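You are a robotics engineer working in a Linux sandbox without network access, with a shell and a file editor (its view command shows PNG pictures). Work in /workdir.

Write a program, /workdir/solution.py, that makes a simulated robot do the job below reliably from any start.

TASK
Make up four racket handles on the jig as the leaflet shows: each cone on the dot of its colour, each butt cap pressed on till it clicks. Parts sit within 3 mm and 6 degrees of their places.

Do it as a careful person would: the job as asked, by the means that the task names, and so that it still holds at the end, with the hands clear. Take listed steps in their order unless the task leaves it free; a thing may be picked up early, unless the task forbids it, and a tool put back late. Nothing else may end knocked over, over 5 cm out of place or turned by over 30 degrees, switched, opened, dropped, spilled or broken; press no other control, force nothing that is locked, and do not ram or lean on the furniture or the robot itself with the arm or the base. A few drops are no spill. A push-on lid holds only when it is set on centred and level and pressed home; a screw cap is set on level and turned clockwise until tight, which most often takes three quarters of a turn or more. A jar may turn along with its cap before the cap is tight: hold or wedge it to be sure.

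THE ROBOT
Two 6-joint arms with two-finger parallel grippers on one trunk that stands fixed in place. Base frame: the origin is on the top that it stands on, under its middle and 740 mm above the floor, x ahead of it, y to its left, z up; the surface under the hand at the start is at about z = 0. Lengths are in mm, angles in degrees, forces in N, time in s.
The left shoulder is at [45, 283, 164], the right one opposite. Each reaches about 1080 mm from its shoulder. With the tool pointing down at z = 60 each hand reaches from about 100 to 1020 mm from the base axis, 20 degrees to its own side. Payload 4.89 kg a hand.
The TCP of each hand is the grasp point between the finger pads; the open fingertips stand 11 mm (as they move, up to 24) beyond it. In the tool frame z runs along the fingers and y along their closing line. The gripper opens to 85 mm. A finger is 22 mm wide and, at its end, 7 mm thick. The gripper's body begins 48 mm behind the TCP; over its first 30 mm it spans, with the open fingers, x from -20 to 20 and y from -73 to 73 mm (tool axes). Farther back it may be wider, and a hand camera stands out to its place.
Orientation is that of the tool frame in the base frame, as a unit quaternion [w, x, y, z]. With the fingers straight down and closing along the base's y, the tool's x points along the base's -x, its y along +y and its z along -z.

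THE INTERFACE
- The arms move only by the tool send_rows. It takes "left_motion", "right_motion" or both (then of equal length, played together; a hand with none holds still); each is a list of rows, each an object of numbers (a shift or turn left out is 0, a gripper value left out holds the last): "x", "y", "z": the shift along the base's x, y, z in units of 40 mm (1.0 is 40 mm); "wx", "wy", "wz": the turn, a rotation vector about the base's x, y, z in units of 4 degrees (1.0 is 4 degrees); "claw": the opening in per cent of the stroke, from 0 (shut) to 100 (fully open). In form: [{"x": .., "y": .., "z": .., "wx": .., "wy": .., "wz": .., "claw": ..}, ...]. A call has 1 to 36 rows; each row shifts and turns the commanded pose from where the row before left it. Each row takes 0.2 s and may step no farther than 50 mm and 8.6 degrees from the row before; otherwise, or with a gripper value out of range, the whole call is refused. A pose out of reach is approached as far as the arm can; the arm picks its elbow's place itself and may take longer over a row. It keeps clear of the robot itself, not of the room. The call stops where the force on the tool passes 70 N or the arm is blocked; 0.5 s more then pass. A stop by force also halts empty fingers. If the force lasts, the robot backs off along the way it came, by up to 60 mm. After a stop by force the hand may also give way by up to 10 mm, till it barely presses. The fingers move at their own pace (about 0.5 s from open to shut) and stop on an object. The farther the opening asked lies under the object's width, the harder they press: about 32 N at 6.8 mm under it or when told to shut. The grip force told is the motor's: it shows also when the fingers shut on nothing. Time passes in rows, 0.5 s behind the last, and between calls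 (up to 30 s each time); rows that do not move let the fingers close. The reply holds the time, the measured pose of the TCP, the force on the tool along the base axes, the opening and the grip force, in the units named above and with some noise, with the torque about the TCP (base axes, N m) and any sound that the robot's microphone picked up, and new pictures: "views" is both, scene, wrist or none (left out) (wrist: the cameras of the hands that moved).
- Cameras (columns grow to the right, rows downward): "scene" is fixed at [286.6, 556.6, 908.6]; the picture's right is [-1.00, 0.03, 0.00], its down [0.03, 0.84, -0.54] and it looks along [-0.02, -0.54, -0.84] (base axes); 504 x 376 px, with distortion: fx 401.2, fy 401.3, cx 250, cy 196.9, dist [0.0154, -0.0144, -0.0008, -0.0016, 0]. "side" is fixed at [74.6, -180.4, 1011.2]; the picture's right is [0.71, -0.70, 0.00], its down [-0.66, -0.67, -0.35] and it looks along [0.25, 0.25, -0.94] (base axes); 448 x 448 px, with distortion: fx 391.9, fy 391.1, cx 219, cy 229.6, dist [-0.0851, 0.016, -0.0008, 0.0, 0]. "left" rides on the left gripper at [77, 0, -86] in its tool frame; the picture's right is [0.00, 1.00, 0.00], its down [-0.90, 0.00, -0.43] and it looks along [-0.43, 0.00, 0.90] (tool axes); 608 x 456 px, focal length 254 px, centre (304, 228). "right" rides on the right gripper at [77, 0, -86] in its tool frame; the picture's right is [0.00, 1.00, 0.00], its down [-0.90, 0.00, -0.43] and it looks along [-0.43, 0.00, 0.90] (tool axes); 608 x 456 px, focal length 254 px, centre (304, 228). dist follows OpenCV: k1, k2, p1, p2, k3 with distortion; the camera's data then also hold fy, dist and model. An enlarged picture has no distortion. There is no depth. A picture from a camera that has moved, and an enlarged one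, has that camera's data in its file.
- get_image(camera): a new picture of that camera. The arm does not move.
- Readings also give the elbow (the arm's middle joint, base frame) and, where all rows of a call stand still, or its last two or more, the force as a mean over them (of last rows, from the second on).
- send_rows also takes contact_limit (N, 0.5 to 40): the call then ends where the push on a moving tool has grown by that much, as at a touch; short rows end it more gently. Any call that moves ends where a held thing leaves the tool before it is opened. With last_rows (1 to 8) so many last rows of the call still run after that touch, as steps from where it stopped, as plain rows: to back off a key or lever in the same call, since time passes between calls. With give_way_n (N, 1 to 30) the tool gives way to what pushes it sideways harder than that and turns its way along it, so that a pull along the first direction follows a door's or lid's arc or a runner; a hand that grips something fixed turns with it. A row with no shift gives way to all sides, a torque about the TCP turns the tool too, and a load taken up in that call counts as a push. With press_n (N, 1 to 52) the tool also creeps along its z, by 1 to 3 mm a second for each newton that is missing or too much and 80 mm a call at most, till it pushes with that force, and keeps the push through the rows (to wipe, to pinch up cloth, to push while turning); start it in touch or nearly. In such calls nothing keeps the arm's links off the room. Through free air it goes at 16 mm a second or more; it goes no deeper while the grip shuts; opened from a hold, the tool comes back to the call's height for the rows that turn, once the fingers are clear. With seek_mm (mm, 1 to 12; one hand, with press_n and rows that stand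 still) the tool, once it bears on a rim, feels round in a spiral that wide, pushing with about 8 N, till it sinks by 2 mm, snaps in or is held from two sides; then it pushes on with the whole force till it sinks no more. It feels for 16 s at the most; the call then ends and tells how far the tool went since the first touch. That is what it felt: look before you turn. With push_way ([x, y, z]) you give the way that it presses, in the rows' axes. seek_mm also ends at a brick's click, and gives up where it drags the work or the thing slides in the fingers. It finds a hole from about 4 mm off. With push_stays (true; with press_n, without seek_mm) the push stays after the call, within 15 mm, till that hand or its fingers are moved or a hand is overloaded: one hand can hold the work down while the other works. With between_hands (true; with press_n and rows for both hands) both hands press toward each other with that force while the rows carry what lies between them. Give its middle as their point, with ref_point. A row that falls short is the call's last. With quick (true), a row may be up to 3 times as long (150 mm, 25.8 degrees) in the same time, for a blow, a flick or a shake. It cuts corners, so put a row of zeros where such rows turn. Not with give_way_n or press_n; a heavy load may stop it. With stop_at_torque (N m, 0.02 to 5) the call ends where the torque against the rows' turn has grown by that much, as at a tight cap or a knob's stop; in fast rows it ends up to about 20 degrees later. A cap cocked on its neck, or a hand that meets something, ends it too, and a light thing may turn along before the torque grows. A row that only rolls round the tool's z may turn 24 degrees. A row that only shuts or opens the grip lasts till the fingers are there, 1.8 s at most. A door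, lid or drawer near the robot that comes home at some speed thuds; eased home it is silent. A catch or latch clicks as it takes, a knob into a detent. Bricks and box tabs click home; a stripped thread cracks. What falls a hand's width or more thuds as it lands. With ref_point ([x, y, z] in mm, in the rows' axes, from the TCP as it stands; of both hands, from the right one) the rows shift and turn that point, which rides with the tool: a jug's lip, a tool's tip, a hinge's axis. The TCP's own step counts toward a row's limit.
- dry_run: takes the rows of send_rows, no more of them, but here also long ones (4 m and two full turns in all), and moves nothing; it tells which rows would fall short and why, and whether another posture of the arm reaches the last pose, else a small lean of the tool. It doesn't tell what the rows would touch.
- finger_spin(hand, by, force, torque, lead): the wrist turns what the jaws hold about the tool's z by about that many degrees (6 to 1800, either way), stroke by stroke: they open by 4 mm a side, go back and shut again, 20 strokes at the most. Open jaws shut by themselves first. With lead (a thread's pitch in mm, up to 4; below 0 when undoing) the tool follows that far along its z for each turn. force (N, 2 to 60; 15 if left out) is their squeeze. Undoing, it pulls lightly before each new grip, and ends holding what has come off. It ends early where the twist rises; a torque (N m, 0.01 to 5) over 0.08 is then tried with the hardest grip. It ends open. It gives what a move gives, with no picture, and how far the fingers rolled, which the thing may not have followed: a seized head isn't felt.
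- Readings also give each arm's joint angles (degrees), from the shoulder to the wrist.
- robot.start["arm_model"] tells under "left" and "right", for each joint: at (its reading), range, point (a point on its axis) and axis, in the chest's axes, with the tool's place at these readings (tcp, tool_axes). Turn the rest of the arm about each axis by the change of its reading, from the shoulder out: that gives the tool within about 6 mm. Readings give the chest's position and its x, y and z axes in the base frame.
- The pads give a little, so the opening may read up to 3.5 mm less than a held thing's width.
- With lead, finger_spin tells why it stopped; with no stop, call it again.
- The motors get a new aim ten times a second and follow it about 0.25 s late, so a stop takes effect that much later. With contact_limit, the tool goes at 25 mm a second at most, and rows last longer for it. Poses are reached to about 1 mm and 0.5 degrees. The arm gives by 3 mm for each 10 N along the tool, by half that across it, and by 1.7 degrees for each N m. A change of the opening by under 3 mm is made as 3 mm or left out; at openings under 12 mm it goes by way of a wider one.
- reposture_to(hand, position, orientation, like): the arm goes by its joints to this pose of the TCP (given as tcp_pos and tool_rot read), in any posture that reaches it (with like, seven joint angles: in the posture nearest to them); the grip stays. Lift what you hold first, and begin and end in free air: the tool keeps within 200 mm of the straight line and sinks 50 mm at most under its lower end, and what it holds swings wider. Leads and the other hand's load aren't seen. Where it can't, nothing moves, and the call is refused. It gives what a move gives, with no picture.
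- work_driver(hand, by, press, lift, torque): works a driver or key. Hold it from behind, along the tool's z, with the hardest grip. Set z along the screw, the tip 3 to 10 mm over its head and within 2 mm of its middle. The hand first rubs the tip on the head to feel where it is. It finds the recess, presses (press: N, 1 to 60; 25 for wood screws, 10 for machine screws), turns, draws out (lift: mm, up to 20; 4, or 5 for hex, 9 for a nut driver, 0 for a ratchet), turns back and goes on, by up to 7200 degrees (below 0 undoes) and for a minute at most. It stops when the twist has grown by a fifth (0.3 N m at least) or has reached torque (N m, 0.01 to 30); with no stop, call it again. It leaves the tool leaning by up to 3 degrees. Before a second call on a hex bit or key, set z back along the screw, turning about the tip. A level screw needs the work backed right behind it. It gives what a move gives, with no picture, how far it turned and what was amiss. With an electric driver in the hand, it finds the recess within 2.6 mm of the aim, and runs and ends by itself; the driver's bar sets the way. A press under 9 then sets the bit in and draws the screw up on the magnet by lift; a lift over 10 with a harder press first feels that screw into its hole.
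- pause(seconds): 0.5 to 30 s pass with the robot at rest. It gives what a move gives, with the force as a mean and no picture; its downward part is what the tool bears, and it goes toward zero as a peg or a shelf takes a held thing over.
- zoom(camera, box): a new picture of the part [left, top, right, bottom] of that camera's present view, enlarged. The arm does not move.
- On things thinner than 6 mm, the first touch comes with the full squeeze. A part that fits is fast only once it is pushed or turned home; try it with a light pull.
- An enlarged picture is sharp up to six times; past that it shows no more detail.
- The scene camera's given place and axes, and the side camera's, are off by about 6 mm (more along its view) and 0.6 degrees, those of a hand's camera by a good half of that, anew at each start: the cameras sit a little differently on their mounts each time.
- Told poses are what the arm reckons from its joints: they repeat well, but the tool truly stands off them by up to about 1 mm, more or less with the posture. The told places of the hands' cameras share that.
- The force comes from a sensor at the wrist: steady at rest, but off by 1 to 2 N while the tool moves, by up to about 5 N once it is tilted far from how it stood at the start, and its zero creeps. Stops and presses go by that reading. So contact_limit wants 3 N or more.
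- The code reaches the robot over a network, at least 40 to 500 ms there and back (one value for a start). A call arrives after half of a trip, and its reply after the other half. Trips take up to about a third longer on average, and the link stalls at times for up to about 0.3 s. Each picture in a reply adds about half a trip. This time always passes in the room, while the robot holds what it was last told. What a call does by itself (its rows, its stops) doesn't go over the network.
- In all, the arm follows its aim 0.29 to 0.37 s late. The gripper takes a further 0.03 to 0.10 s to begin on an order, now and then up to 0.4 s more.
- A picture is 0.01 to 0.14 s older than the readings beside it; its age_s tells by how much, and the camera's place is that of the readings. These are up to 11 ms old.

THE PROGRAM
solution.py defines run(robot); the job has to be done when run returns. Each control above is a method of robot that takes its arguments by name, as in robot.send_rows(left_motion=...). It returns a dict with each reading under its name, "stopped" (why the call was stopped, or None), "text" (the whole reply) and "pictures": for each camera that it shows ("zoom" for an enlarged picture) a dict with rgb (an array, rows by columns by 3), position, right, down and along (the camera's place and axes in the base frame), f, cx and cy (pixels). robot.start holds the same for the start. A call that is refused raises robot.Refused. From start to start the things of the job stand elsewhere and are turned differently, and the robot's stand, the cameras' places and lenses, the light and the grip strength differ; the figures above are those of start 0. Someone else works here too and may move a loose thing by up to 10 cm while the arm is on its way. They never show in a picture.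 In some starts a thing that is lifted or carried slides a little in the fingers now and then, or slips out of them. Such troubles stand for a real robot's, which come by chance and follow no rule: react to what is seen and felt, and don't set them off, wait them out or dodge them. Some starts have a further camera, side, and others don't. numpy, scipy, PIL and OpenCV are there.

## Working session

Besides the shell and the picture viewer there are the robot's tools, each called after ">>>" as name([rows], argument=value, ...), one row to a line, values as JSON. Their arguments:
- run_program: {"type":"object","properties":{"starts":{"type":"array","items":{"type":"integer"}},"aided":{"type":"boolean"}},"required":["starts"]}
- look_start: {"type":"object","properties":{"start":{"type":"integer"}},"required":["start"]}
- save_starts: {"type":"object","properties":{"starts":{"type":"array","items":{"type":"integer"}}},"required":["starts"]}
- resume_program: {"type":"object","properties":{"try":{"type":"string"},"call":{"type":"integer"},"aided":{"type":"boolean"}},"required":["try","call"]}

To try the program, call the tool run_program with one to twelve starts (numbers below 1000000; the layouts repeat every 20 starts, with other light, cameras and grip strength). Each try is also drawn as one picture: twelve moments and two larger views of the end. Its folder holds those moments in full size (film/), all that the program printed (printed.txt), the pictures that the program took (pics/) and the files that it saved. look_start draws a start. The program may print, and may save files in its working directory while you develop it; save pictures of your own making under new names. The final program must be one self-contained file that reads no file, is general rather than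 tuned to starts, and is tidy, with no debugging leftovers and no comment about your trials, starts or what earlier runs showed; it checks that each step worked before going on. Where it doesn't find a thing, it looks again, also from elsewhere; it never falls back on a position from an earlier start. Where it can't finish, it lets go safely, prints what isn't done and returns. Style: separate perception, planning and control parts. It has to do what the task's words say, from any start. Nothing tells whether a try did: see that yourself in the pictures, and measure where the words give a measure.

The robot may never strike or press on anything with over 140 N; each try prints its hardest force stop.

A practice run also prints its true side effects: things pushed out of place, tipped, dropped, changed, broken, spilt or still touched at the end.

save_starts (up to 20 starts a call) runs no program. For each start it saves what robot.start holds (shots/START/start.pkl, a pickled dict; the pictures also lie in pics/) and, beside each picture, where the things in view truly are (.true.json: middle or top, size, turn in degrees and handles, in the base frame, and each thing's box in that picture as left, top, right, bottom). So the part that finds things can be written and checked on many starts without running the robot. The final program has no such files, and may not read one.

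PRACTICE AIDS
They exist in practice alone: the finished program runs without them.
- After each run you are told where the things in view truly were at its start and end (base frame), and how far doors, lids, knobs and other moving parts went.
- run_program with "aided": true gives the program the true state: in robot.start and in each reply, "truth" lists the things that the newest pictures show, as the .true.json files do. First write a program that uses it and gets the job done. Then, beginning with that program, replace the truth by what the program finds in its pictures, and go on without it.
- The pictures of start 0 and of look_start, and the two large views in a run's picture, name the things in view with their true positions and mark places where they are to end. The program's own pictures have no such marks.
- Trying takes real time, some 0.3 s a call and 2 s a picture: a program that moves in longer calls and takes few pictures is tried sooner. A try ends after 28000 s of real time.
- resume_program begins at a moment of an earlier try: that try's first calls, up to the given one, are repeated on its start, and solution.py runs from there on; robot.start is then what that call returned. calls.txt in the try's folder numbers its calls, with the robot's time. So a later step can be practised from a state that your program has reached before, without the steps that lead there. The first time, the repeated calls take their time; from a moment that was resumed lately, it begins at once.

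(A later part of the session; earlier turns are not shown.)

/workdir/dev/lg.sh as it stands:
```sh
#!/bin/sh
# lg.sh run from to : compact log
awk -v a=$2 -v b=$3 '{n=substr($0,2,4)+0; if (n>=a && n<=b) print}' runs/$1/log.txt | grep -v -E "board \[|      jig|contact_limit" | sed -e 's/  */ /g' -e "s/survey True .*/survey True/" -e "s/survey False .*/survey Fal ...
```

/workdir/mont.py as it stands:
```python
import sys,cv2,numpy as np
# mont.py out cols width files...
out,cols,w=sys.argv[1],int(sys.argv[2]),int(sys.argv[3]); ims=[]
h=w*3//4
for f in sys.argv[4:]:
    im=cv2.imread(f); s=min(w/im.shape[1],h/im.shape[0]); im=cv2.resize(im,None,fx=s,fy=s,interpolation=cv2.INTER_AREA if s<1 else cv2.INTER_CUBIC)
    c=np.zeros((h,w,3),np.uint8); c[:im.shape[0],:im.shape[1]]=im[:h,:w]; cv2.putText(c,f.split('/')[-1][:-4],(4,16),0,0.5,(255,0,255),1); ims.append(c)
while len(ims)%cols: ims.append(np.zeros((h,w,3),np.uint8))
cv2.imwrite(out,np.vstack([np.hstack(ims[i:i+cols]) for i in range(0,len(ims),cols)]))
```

```bash
cd /workdir && grep -n -E "DROP|PRINT" runs/019_start35/log.txt | cut -c1-150 | tail -11; sh dev/lg.sh 019_start35 470 640 | grep -v "plan None" | head -50; ls runs/019_start35/*bad*
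```

```text
232:[409 1148s] DROP butt cap [ 323.6 -276.9  139.6]
234:[410 1150s] PRINT Trouble: the butt cap has slipped out of the fingers
261:[477 1310s] DROP butt cap [ 367.1 -265.9  136.9]
263:[478 1312s] PRINT Trouble: the butt cap has slipped out of the fingers
295:[542 1488s] PRINT Trouble: the butt cap is not where it was
306:[558 1538s] PRINT Trouble: the butt cap is not where it was
317:[574 1602s] PRINT Trouble: the butt cap is not where it was
330:[593 1650s] PRINT Trouble: the butt cap is not where it was
343:[612 1702s] PRINT Trouble: the butt cap is not where it was
354:[628 1742s] PRINT Trouble: the butt cap is not where it was
355:[631 1747s] PRINT Not done: station 2 has no butt cap; station 4 has no butt cap
[477 1310s] DROP butt cap [ 367.1 -265.9 136.9]
[478 1312s] left {} [370.1, -269.6, 157.6] F [0.2, 0.0, 0.1] w 51.6 ['heard: thud']
[478 1312s] PRINT Trouble: the butt cap has slipped out of the fingers
[490 1353s] survey True
[490 1353s] butt cap [ 369.8 -431.7 12.3] h-77.0 t20.1 s0.98 ERR [0.8 1.3 0.3] yaw 3.0 tilt 18
[490 1353s] butt cap [ 351.7 -207.6 7.5] h174.5 t180.0 s1.00 ERR [-0.3 0.4 -0.5] yaw 1.5 tilt 180
[490 1353s] butt cap [ 311.3 -172.9 11.8] h-175.7 t161.0 s0.74 ERR [-0.7 1.1 -3.2] yaw 17.3 tilt 88
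[490 1353s] == butt cap 0
[494 1376s] plan right c6.8 g0 open44 lean11 pick3.6 [ 372.9 -434.4 33.2]
[496 1378s] examine butt cap [ 369.3 -434.1 11.6] h-77.6 t17.1 s0.99 ERR [ 0.3 -1.1 -0.4] yaw 2.4 tilt 18
[498 1384s] plan right c5.6 g0 open44 lean17 pick4.3 [ 369.3 -440.3 31.9]
[500 1386s] examine butt cap [ 369.6 -434.3 11.5] h-168.7 t16.5 s0.99 ERR [ 0.6 -1.3 -0.5] yaw 1.3 tilt 18
[502 1391s] plan right c5.5 g0 open44 lean16 pick4.3 [ 369.4 -440.4 32. ]
[509 1412s] track True jig [ 318.5 -113.8 25.8] h26.8 t0.0 s0.97 ERR [ 0.5 0.2 -35.2] yaw 0.8 tilt 0 moved [1.3 2. 0. ]
[510 1413s] held butt cap [ 221.8 -162.7 287.6] h-18.9 t0.4 s0.94 ERR [ 1.8 -0.7 -0.4] yaw 0.1 tilt 1 moved [ 0.5 -0.5 -3. ] [ 0.2 0.4 -0.1]
[510 1413s] seated handle [ 224.7 -160.5 139. ] h27.1 t0.1 s1.00 ERR [ 0.7 -0.5 0. ] yaw 0.1 tilt 0 off [-0.1 0.6 0. ]
[513 1420s] lower from [ 224.6 -160.4 221.6] t0.1
[515 1435s] lower True [ 225.4 -160.1 203.5] F [0.5, 0.2, 1.7]
[519 1444s] seated butt cap [ 225.2 -161.2 211.6] h27.3 t1.0 s0.92 ERR [ 1.2 -1.2 -0.4] yaw 0.3 tilt 0 off [0.5 0.1 0.6]
[524 1449s] seated butt cap [ 225. -161.1 211.6] h27.3 t1.0 s0.92 ERR [ 1. -1.1 -0.4] yaw 0.3 tilt 0 off [0.4 0.2 0.6]
[528 1462s] right {'press_n': 18, 'push_way': [0, 0, -1]} [225.8, -160.1, 242.8] F [0.4, 0.4, 17.0] w 0.0 []
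[530 1470s] right {'press_n': 34, 'push_way': [0, 0, -1]} [226.5, -159.9, 241.4] F [-1.2, -0.3, 33.9] w 0.0 ['heard: snap']
[533 1476s] == butt cap 3
[537 1482s] track True jig [ 318.4 -114.8 25.8] h26.6 t0.0 s1.00 ERR [ 0.4 -0.8 -35.2] yaw 0.6 tilt 0 moved [ 0.1 -0.8 0. ]
[537 1482s] track True butt cap [ 310.4 -173.6 7.5] h-167.4 t180.0 s0.51 ERR [-1.6 0.4 -7.5] yaw -19.4 tilt 88 moved [-0.9 -0.7 -4.3]
[538 1483s] examine butt cap [ 352.7 -209. 7.5] h173.5 t180.0 s1.00 ERR [ 0.7 -1. -0.5] yaw 0.5 tilt 180
[542 1488s] examine TROUBLE the butt cap is not where it was
[542 1488s] PRINT Trouble: the butt cap is not where it was
[553 1520s] survey True
[553 1520s] butt cap [ 312.2 -173.3 14.9] h7.6 t87.0 s1.00 ERR [ 0.2 0.7 -0.1] yaw 20.6 tilt 88
[553 1520s] butt cap [ 348.6 -207.8 16.3] h78.7 t123.5 s0.99 ERR [-3.4 0.2 8.3] yaw -4.3 tilt 180
[553 1520s] == butt cap 1
[557 1537s] track True jig [ 318.6 -114.8 25.8] h26.8 t0.0 s0.99 ERR [ 0.6 -0.8 -35.2] yaw 0.8 tilt 0 moved [1.5 1. 0. ]
[558 1538s] examine TROUBLE the butt cap is not where it was
[558 1538s] PRINT Trouble: the butt cap is not where it was
[569 1586s] survey True
[569 1586s] butt cap [ 312.2 -173.1 14.7] h-29.3 t88.0 s1.00 ERR [ 0.2 0.9 -0.3] yaw -16.3 tilt 88
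[569 1586s] butt cap [ 348.7 -207.1 16.1] h169.6 t115.6 s1.00 ERR [-3.3 0.9 8.1] yaw -3.4 tilt 180
[569 1586s] == butt cap 3
[573 1601s] track True jig [ 318.6 -114.8 25.8] h26.8 t0.0 s1.00 ERR [ 0.6 -0.8 -35.2] yaw 0.8 tilt 0 moved [1.4 1. 0. ]
[574 1602s] examine TROUBLE the butt cap is not where it was
[574 1602s] PRINT Trouble: the butt cap is not where it was
[585 1631s] survey True
[585 1631s] butt cap [ 351.6 -207.5 7.5] h174.6 t180.0 s1.00 ERR [-0.4 0.5 -0.5] yaw 1.6 tilt 180
[585 1631s] butt cap [ 312.2 -173.1 14.7] h-10.2 t88.0 s1.00 ERR [ 0.2 0.9 -0.3] yaw 2.8 tilt 88
[585 1631s] == butt cap 1
[588 1644s] track True jig [ 318.5 -114.7 25.8] h26.6 t0.0 s0.99 ERR [ 0.5 -0.7 -35.2] yaw 0.6 tilt 0 moved [1.3 1.1 0. ]
[589 1646s] examine butt cap [ 352.7 -208.9 7.5] h173.3 t180.0 s1.00 ERR [ 0.7 -0.9 -0.5] yaw 0.3 tilt 180
[593 1650s] examine TROUBLE the butt cap is not where it was
[593 1650s] PRINT Trouble: the butt cap is not where it was
runs/019_start35/o542_examine_bad.jpg
runs/019_start35/o558_examine_bad.jpg
runs/019_start35/o574_examine_bad.jpg
runs/019_start35/o593_examine_bad.jpg
runs/019_start35/o612_examine_bad.jpg
runs/019_start35/o628_examine_bad.jpg
```

```bash
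cd /workdir && sh dev/lg.sh 019_start39 50 330 | head -100
```

```text
[ 58 180s] survey True
[ 58 180s] butt cap [ 337.8 -376.3 12.6] h15.5 t21.3 s1.00 ERR [-0.2 2.7 -0.4] yaw -2.5 tilt 21
[ 58 180s] butt cap [ 231.4 -208.4 11.8] h8.3 t17.8 s0.95 ERR [ 0.4 2.6 -1.2] yaw 0.3 tilt 22
[ 58 180s] == cone 2
[ 62 201s] plan left c2.2 g0 open40 lean1 pick0.9 [ 236.6 -331.5 65.3]
[ 64 204s] examine red cone [ 238.2 -331.9 32.6] h-7.3 t0.0 s1.00 ERR [ 1.2 0.1 -0.4] yaw -7.3 tilt 0
[ 66 206s] plan left c1.6 g0 open40 lean0 pick0.9 [ 238.2 -331.9 65.3]
[ 72 221s] DROP red cone [ 247.1 -336.2 138. ]
[ 73 223s] left {} [244.1, -337.4, 170.6] F [-1.5, 0.1, -0.2] w 51.2 ['heard: thud']
[ 73 223s] PRINT Trouble: the red cone has slipped out of the fingers
[ 86 279s] survey True
[ 86 279s] red cone [ 288.2 -508.6 10.4] h144.2 t79.5 s0.81 ERR [ -11.8 -210.6 -22.6] yaw 15.2 tilt 180
[ 86 279s] butt cap [ 337.8 -376.4 12.6] h13.7 t21.3 s1.00 ERR [-0.2 2.6 -0.4] yaw -4.3 tilt 21
[ 86 279s] butt cap [ 231.5 -208.5 11.8] h6.0 t18.5 s0.95 ERR [ 0.5 2.5 -1.2] yaw -2.0 tilt 22
[ 86 279s] == cone 1
[ 90 298s] plan right c2.6 g0 open40 lean0 pick0.9 [ 341.4 -281.8 65.3]
[ 92 300s] examine blue cone [ 340.7 -282.6 32.6] h3.7 t0.0 s0.97 ERR [ 0.7 1.4 -0.4] yaw -3.3 tilt 0
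[ 94 303s] plan right c1.6 g0 open40 lean0 pick0.9 [ 340.7 -282.6 65.3]
[101 325s] track True jig [160.3 -23.3 25.8] h90.0 t0.0 s0.97 ERR [ 0.3 1.7 -35.2] yaw -0.0 tilt 0 moved [-0.2 -0.7 0. ]
[102 327s] held blue cone [160.9 -56.2 174.1] h-45.0 t0.3 s1.00 ERR [-0.1 1.8 0.1] yaw 12.0 tilt 1 moved [ 0.5 1.2 -0.6] [ 0.2 -0.4 -0. ]
[103 329s] lower from [160.8 -58.5 129.1] t0.3
[106 346s] lower True [160.5 -58.5 26.4] F [0.2, 0.9, 1.4]
[110 354s] seated blue cone [159.9 -58. 52.3] h93.6 t0.2 s0.54 ERR [-0.1 2. 1.3] yaw 15.6 tilt 0 off [-0.1 0.6 1.7]
[110 354s] == cone 3
[112 358s] plan right c2.0 g0 open40 lean0 pick0.9 [ 319.7 -221.7 65.3]
[114 361s] examine green cone [ 319.7 -221.4 32.6] h13.4 t0.0 s1.00 ERR [ 0.7 1.6 -0.4] yaw 14.4 tilt 0
[116 363s] plan right c1.7 g0 open40 lean0 pick0.9 [ 319.7 -221.4 65.3]
[125 386s] held green cone [161.4 81.1 174.5] h-45.1 t1.1 s0.96 ERR [0.4 1.1 0.5] yaw -1.1 tilt 0 moved [ 0. 1.2 -1.1] [ 0.1 -1.2 -0. ]
[126 388s] lower from [160.4 82. 129.6] t0.1
[129 403s] lower True [160.2 81.8 26.5] F [0.9, -0.6, 1.8]
[133 409s] seated green cone [159.6 82.4 52.5] h91.6 t0.0 s0.68 ERR [-0.4 1.4 1.5] yaw 0.6 tilt 0 off [-0.6 1. 1.9]
[133 409s] == cone 0
[135 413s] plan right c3.2 g0 open40 lean0 pick1.7 [ 271.6 -285.8 65.3]
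[137 415s] examine yellow cone [ 271.9 -285.5 32.6] h2.7 t0.0 s0.99 ERR [ 0.9 1.5 -0.4] yaw 3.7 tilt 0
[139 418s] plan right c2.4 g0 open40 lean0 pick1.7 [ 271.9 -285.5 65.3]
[143 428s] PRINT Trouble: something is in the way of the fingers at the yellow cone
[154 462s] survey True
[154 462s] red cone [ 288.3 -509. 10.4] h143.9 t79.5 s0.81 ERR [ -12.7 -211. -22.6] yaw 14.9 tilt 180
[154 462s] butt cap [ 337.9 -376.5 12.6] h15.4 t21.4 s1.00 ERR [-0.1 2.5 -0.4] yaw -2.6 tilt 21
[154 462s] butt cap [ 231.4 -208.5 11.8] h9.1 t17.7 s0.95 ERR [ 0.4 2.5 -1.2] yaw 1.1 tilt 22
[154 462s] == cone 2
[154 473s] plan None
[159 493s] examine TROUBLE the red cone is not where it was
[159 493s] PRINT Trouble: the red cone is not where it was
[170 524s] survey True
[170 524s] red cone [ 288. -508.9 10.4] h144.3 t79.6 s0.81 ERR [ -13. -210.9 -22.6] yaw 15.3 tilt 180
[170 524s] butt cap [ 337.6 -376.5 12.8] h13.0 t22.2 s1.00 ERR [-0.4 2.5 -0.2] yaw -5.0 tilt 21
[170 524s] butt cap [ 231.2 -208.6 11.9] h9.6 t18.1 s0.95 ERR [ 0.2 2.4 -1.1] yaw 1.6 tilt 22
[170 524s] == cone 0
[174 543s] plan left c2.1 g0 open40 lean1 pick0.9 [ 272. -285. 65.3]
[176 545s] examine yellow cone [ 271.7 -286.7 32.6] h0.3 t0.0 s1.00 ERR [ 0.7 0.3 -0.4] yaw 1.3 tilt 0
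[178 547s] plan left c1.4 g0 open40 lean0 pick0.9 [ 271.7 -286.7 65.3]
[184 563s] DROP yellow cone [ 236.8 -278.9 125. ]
[185 564s] left {} [226.2, -266.7, 153.4] F [-1.1, 0.2, -0.3] w 51.7 ['heard: thud']
[185 564s] PRINT Trouble: the yellow cone has slipped out of the fingers
[198 605s] survey True
[198 605s] yellow cone [ 219.1 -251. 18.4] h113.4 t79.8 s1.00 ERR [0.1 2. 0.4] yaw 12.4 tilt 80
[198 605s] red cone [ 301.3 -296.5 32.6] h178.9 t179.2 s1.00 ERR [ 0.3 1.5 -0.4] yaw 4.9 tilt 180
[198 605s] butt cap [ 337.6 -376.5 12.8] h11.8 t22.4 s1.00 ERR [-0.4 2.5 -0.2] yaw -6.2 tilt 21
[198 605s] butt cap [ 230.7 -207. 11.6] h5.4 t17.0 s0.96 ERR [ 0.7 3. -0.4] yaw 1.4 tilt 21
[198 605s] == cone 2
[198 606s] plan None
[202 624s] examine red cone [ 301.4 -296.5 32.6] h-174.7 t180.0 s1.00 ERR [ 0.4 1.5 -0.4] yaw 11.3 tilt 180
[202 624s] plan None
[202 626s] plan None
[205 694s] plan right c18.8 g5.2 open40 lean45 pick6.2 [ 314.6 -280.7 39.3]
[206 696s] track True yellow cone [ 223.9 -248.5 18.4] h123.6 t79.3 s0.76 ERR [4.9 4.5 0.4] yaw -22.4 tilt 80 moved [ 4.3 3.4 -0. ]
[207 697s] examine red cone [ 302.8 -295.1 32.6] h-152.0 t180.0 s0.85 ERR [ 1.8 2.9 -0.4] yaw -11.0 tilt 180
[209 734s] plan right c18.5 g5.2 open40 lean45 pick6.4 [ 313.7 -277.6 39.3]
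[214 746s] PRINT Trouble: the fingers have missed the red cone
[226 795s] survey True
[226 795s] yellow cone [ 219. -251.2 18.4] h113.6 t79.8 s1.00 ERR [-0. 1.8 0.4] yaw 12.6 tilt 80
[226 795s] red cone [ 300.7 -296.7 32.6] h178.4 t179.2 s1.00 ERR [ 0.7 1.3 -0.4] yaw 3.4 tilt 180
[226 795s] butt cap [ 337.5 -376.7 12.6] h13.1 t21.5 s1.00 ERR [-0.5 2.3 -0.4] yaw -4.9 tilt 21
[226 795s] butt cap [ 230.6 -207.4 12.1] h0.9 t20.0 s0.95 ERR [0.6 2.6 0.1] yaw -3.1 tilt 21
[226 795s] == cone 0
[226 812s] plan None
[230 835s] examine yellow cone [ 219.4 -251.6 19.1] h117.3 t77.4 s1.00 ERR [0.4 1.4 1.1] yaw 16.3 tilt 80
[230 851s] plan None
[230 864s] plan None
[236 919s] plan left c9.9 g1.2 open40 lean19 pick5.6 [ 207.2 -238.2 45.9]
[238 921s] examine yellow cone [ 219.6 -253.1 19.1] h119.4 t77.4 s1.00 ERR [ 0.6 -0.1 1.1] yaw 18.4 tilt 80
[240 930s] plan left c7.6 g1.2 open40 lean19 pick5.4 [ 207.5 -239.7 46. ]
[259 981s] plan right c13.3 g1.2 open40 lean37 pick5.2 [263. -5.8 36.8]
[260 982s] track True jig [160.3 -22.5 25.7] h90.0 t0.0 s0.98 ERR [ 0.3 2.5 -35.3] yaw 0.0 tilt 0 moved [-0.3 1.7 -0. ]
[261 984s] examine yellow cone [268.9 -29.5 10.7] h121.0 t77.2 s1.00 ERR [-0.1 2.5 0.7] yaw 11.0 tilt 80
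[263 989s] plan right c10.9 g1.2 open40 lean35 pick5.0 [260.9 -6.7 36.4]
[271 1010s] track True jig [161.7 -23.8 25.7] h90.0 t0.0 s0.98 ERR [ 1.7 1.2 -35.3] yaw -0.0 tilt 0 moved [ 1.4 -1.3 -0. ]
[272 1012s] held yellow cone [ 173. -129. 164.2] h-179.9 t3.6 s0.97 ERR [-1. 1. -1.8] yaw -8.9 tilt 5 moved [ 1.1 -0.6 2.8] [-2.6 -0.1 2.6]
[273 1014s] lower from [ 162. -128.7 129.5] t0.3
[275 1021s] lower False [ 162.2 -128.6 119.8] F [-0.9, -2.1, 1.7]
[280 1028s] held yellow cone [ 175.2 -133.4 167.9] h164.8 t2.0 s0.99 ERR [ 0.2 1.6 -1.1] yaw -9.2 tilt 4 moved [-0.7 -0.7 0.2] [-0.2 1.7 0.2]
[281 1030s] lower from [ 161.2 -128.6 128.8] t0.2
[284 1050s] right {'press_n': 10, 'push_way': [0, 0, -1], 'seek_mm': 5} [182.6, -135.8, 94.6] F [-0.7, -1.8, 0.4] w 25.6 ['the right tool went since the first touch: [-1.2, 0.9, -80.2]']
[287 1058s] lower True [ 161.6 -129. 25.1] F [-0.6, -2.4, 1.3]
[290 1064s] track True jig [162.2 -24.5 25.7] h90.1 t0.0 s0.96 ERR [ 2.2 0.5 -35.3] yaw 0.1 tilt 0 moved [ 0.8 -0.7 -0. ]
[291 1065s] seated yellow cone [ 163.5 -129.3 50.3] h92.2 t0.1 s0.81 ERR [ 2.5 0.7 -0.7] yaw 7.2 tilt 0 off [ 1.2 0.2 -0.3]
[291 1065s] == cone 2
[291 1065s] plan None
[296 1071s] examine red cone [ 301.3 -297. 32.6] h-177.3 t180.0 s1.00 ERR [ 1.3 1. -0.4] yaw 7.7 tilt 180
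```

```bash
cd /workdir && sh dev/lg.sh 019_start39 296 770 | grep -v "plan None" | grep -E "red|PRINT|butt cap.*(examine|track)|examine butt|track.*butt|plan" | head -50;  python mont.py v/a.png 3 500 runs/019_start35/o542_examine_bad.jpg runs/019_start35/o558_examine_bad.jpg runs/019_start35/o593_examine_bad.jpg runs/019_start39/o086_survey.jpg runs/019_start39/o207_examine.jpg runs/019_start39/o159_examine_bad.jpg; tail -22 v/reg_new.txt | grep -v '^01'
```

```text
[296 1071s] examine red cone [ 301.3 -297. 32.6] h-177.3 t180.0 s1.00 ERR [ 1.3 1. -0.4] yaw 7.7 tilt 180
[300 1130s] plan right c19.2 g5.2 open40 lean45 pick6.3 [ 315.1 -281.8 39.3]
[302 1132s] examine red cone [ 302.8 -294.9 32.6] h-139.7 t180.0 s0.84 ERR [ 2.8 3.1 -0.4] yaw 0.3 tilt 180
[304 1155s] plan right c18.3 g5.2 open40 lean45 pick6.3 [ 314.6 -278. 39.3]
[310 1168s] PRINT Trouble: the fingers have missed the red cone
[322 1206s] red cone [ 300.9 -296.7 32.6] h178.5 t179.2 s1.00 ERR [ 0.9 1.3 -0.4] yaw 3.5 tilt 180
[326 1225s] plan right c2.1 g0 open39 lean1 pick1.1 [206.8 279.4 148.2]
[330 1229s] plan right c1.5 g0 open39 lean0 pick1.1 [205.3 281.3 148.2]
[349 1275s] plan right c2.0 g0 open39 lean0 pick1.1 [284.5 282.4 148.2]
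[353 1278s] plan right c1.4 g0 open39 lean0 pick1.1 [285.6 282.3 148.2]
[360 1293s] PRINT Trouble: the handle has slipped out of the fingers
[373 1330s] red cone [ 301. -296.5 32.6] h-179.7 t179.0 s1.00 ERR [ 1. 1.5 -0.4] yaw 5.3 tilt 180
[377 1349s] plan right c2.1 g0 open39 lean0 pick1.1 [207.6 208. 148.2]
[381 1354s] plan right c1.5 g0 open39 lean0 pick1.1 [206.8 209.1 148.2]
[401 1401s] plan right c2.0 g0 open39 lean1 pick1.1 [286.2 210.2 148.2]
[405 1405s] plan right c1.3 g0 open39 lean0 pick1.1 [286.9 210.7 148.2]
[432 1481s] red cone [ 300.8 -296.7 32.6] h179.5 t179.0 s1.00 ERR [ 0.8 1.3 -0.4] yaw 4.5 tilt 180
[436 1500s] plan left c3.7 g0 open44 lean0 pick2.1 [ 196.7 -271. 36.8]
[438 1503s] examine butt cap [ 197.1 -272.9 15.5] h17.0 t0.0 s1.00 ERR [ 1.1 0.1 -0.5] yaw -0.0 tilt 0
[440 1505s] plan left c3.0 g0 open44 lean0 pick2.1 [ 197.1 -272.9 36.8]
[447 1522s] PRINT Trouble: the butt cap has slipped out of the fingers
[460 1596s] red cone [ 300.8 -296.7 32.6] h179.1 t179.0 s1.00 ERR [ 0.8 1.3 -0.4] yaw 4.1 tilt 180
[464 1624s] plan left c4.7 g0.5 open44 lean0 pick2.4 [ 147.4 -238. 36.8]
[465 1625s] track True butt cap [ 231.2 -209.3 11.6] h1.8 t18.0 s0.98 ERR [ 1.2 0.7 -0.4] yaw -2.2 tilt 21 moved [-0.5 -2.6 4.1]
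[466 1626s] examine butt cap [ 141.8 -239.7 15.5] h-1.4 t0.0 s0.99 ERR [ 0.8 0.3 -0.5] yaw -0.4 tilt 0
[468 1629s] plan left c3.9 g0.5 open44 lean0 pick2.4 [ 147.8 -239.9 36.8]
[505 1731s] plan right c8.7 g0 open44 lean12 pick4.0 [ 340.5 -379.6 33.5]
[507 1733s] examine butt cap [ 338.3 -377.9 12.1] h16.0 t20.9 s0.97 ERR [ 0.3 1.1 -0.9] yaw -2.0 tilt 21
[509 1736s] plan right c5.9 g0 open44 lean10 pick4.0 [ 341. -380.6 33. ]
[517 1755s] PRINT Trouble: the butt cap has slipped out of the fingers
[529 1799s] red cone [ 282.2 -267.7 32.6] h-178.1 t179.0 s1.00 ERR [ 0.2 1.3 -0.4] yaw -13.1 tilt 180
[532 1825s] plan right c8.6 g1.2 open44 lean17 pick5.5 [ 236.5 -199.9 33.2]
[534 1827s] examine butt cap [ 230.6 -208. 11.4] h91.6 t20.4 s0.95 ERR [ 0.6 1. -0.6] yaw -2.4 tilt 21
[539 1844s] examine butt cap [ 192.4 -222.2 15.5] h-170.6 t180.0 s0.99 ERR [ 0.4 1.8 -0.5] yaw -0.6 tilt 180
[543 1861s] plan right c13.7 g1.2 open44 lean32 pick10.3 [ 230.7 -199.8 34.2]
[545 1862s] examine butt cap [ 230.8 -207. 12.3] h91.8 t19.0 s1.00 ERR [0.8 2. 0.3] yaw -2.2 tilt 21
[548 1873s] plan right c7.8 g1.2 open44 lean19 pick5.4 [ 236.5 -199.4 33.9]
[550 1875s] examine butt cap [ 230.7 -208. 11.7] h91.7 t20.4 s0.98 ERR [ 0.7 1. -0.3] yaw -2.3 tilt 21
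[552 1894s] plan right c12.8 g1.2 open44 lean33 pick9.7 [ 231.2 -199.7 33.8]
[554 1896s] examine butt cap [ 230.9 -207.2 12.4] h138.6 t20.3 s1.00 ERR [0.9 1.8 0.4] yaw -0.4 tilt 21
[556 1911s] plan right c8.2 g1.2 open44 lean20 pick5.8 [ 236.5 -199.1 33.9]
[558 1913s] examine butt cap [ 230.4 -207.7 11.7] h138.1 t20.5 s0.97 ERR [ 0.4 1.3 -0.3] yaw -0.9 tilt 21
[560 1933s] plan right c12.9 g1.2 open44 lean33 pick9.8 [ 231. -199.4 33.8]
[560 1933s] PRINT Trouble: no steady look at the butt cap
[572 1984s] red cone [ 282.6 -268. 32.6] h-178.8 t178.8 s1.00 ERR [ 0.6 1. -0.4] yaw -13.8 tilt 180
[576 2016s] examine butt cap [ 230.9 -207.8 11.9] h91.9 t19.4 s1.00 ERR [ 0.9 1.2 -0.1] yaw -2.1 tilt 21
[579 2037s] plan right c11.2 g2.7 open39 lean19 pick6.6 [ 236.5 -200. 33.5]
[581 2039s] examine butt cap [ 230.5 -207.9 11.7] h91.7 t20.3 s0.96 ERR [ 0.5 1.1 -0.3] yaw -2.3 tilt 21
[584 2063s] plan right c12.7 g1.2 open44 lean33 pick9.6 [ 231. -199.6 33.8]
[586 2065s] examine butt cap [ 231.1 -207.1 12.3] h91.8 t20.2 s1.00 ERR [1.1 1.9 0.3] yaw -2.2 tilt 21
('examine', 'butt cap') 223 err [1.1 2.7 4.7] score [0.66 0.78 0.99]
('examine', 'cone') 131 err [1.1 2.2 4.6] score [0.89 0.95 1.  ]
('examine', 'handle') 120 err [ 1.   2.8 77.3] score [0.59 0.72 0.94]
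('find_held', 'butt cap') 101 err [1.3 2.3 9.2] score [0.68 0.8  0.97]
('find_held', 'cone') 105 err [1.5 2.7 9.8] score [0.73 0.89 1.  ]
('find_held', 'handle') 98 err [1.2 2.2 7.2] score [0.75 0.88 0.97]
('find_seated', 'butt cap') 178 err [1.  1.7 1.9] score [0.86 0.92 0.99]
('find_seated', 'cone') 93 err [1.8 2.6 3.3] score [0.49 0.52 0.61]
('find_seated', 'handle') 194 err [0.9 1.8 3.1] score [0.6  0.93 1.  ]
('survey', 'butt cap') 619 err [  2.4   9.1 144.3] score [0.59 0.95 1.  ]
('survey', 'cone') 251 err [  3.3  19.3 353.8] score [0.67 0.96 1.  ]
('survey', 'handle') 397 err [ 2.3  7.4 14.4] score [0.75 0.85 0.92]
('survey', 'jig') 168 err [ 1.2  6.9 12.4] score [0.71 0.73 0.87]
('track', 'butt cap') 693 err [ 1.1  3.1 85.7] score [0.47 0.81 0.99]
('track', 'cone') 289 err [  1.2   2.4 325. ] score [0.54 0.92 1.  ]
('track', 'cone board') 259 err [1.5 3.5 5.5] score [0.55 0.77 0.89]
('track', 'handle') 289 err [ 1.2  3.4 77. ] score [0.5  0.68 0.92]
('track', 'handle board') 132 err [1.2 3.  3.6] score [0.64 0.85 1.  ]
('track', 'jig') 754 err [0.9 2.1 6.4] score [0.76 0.89 0.99]
```

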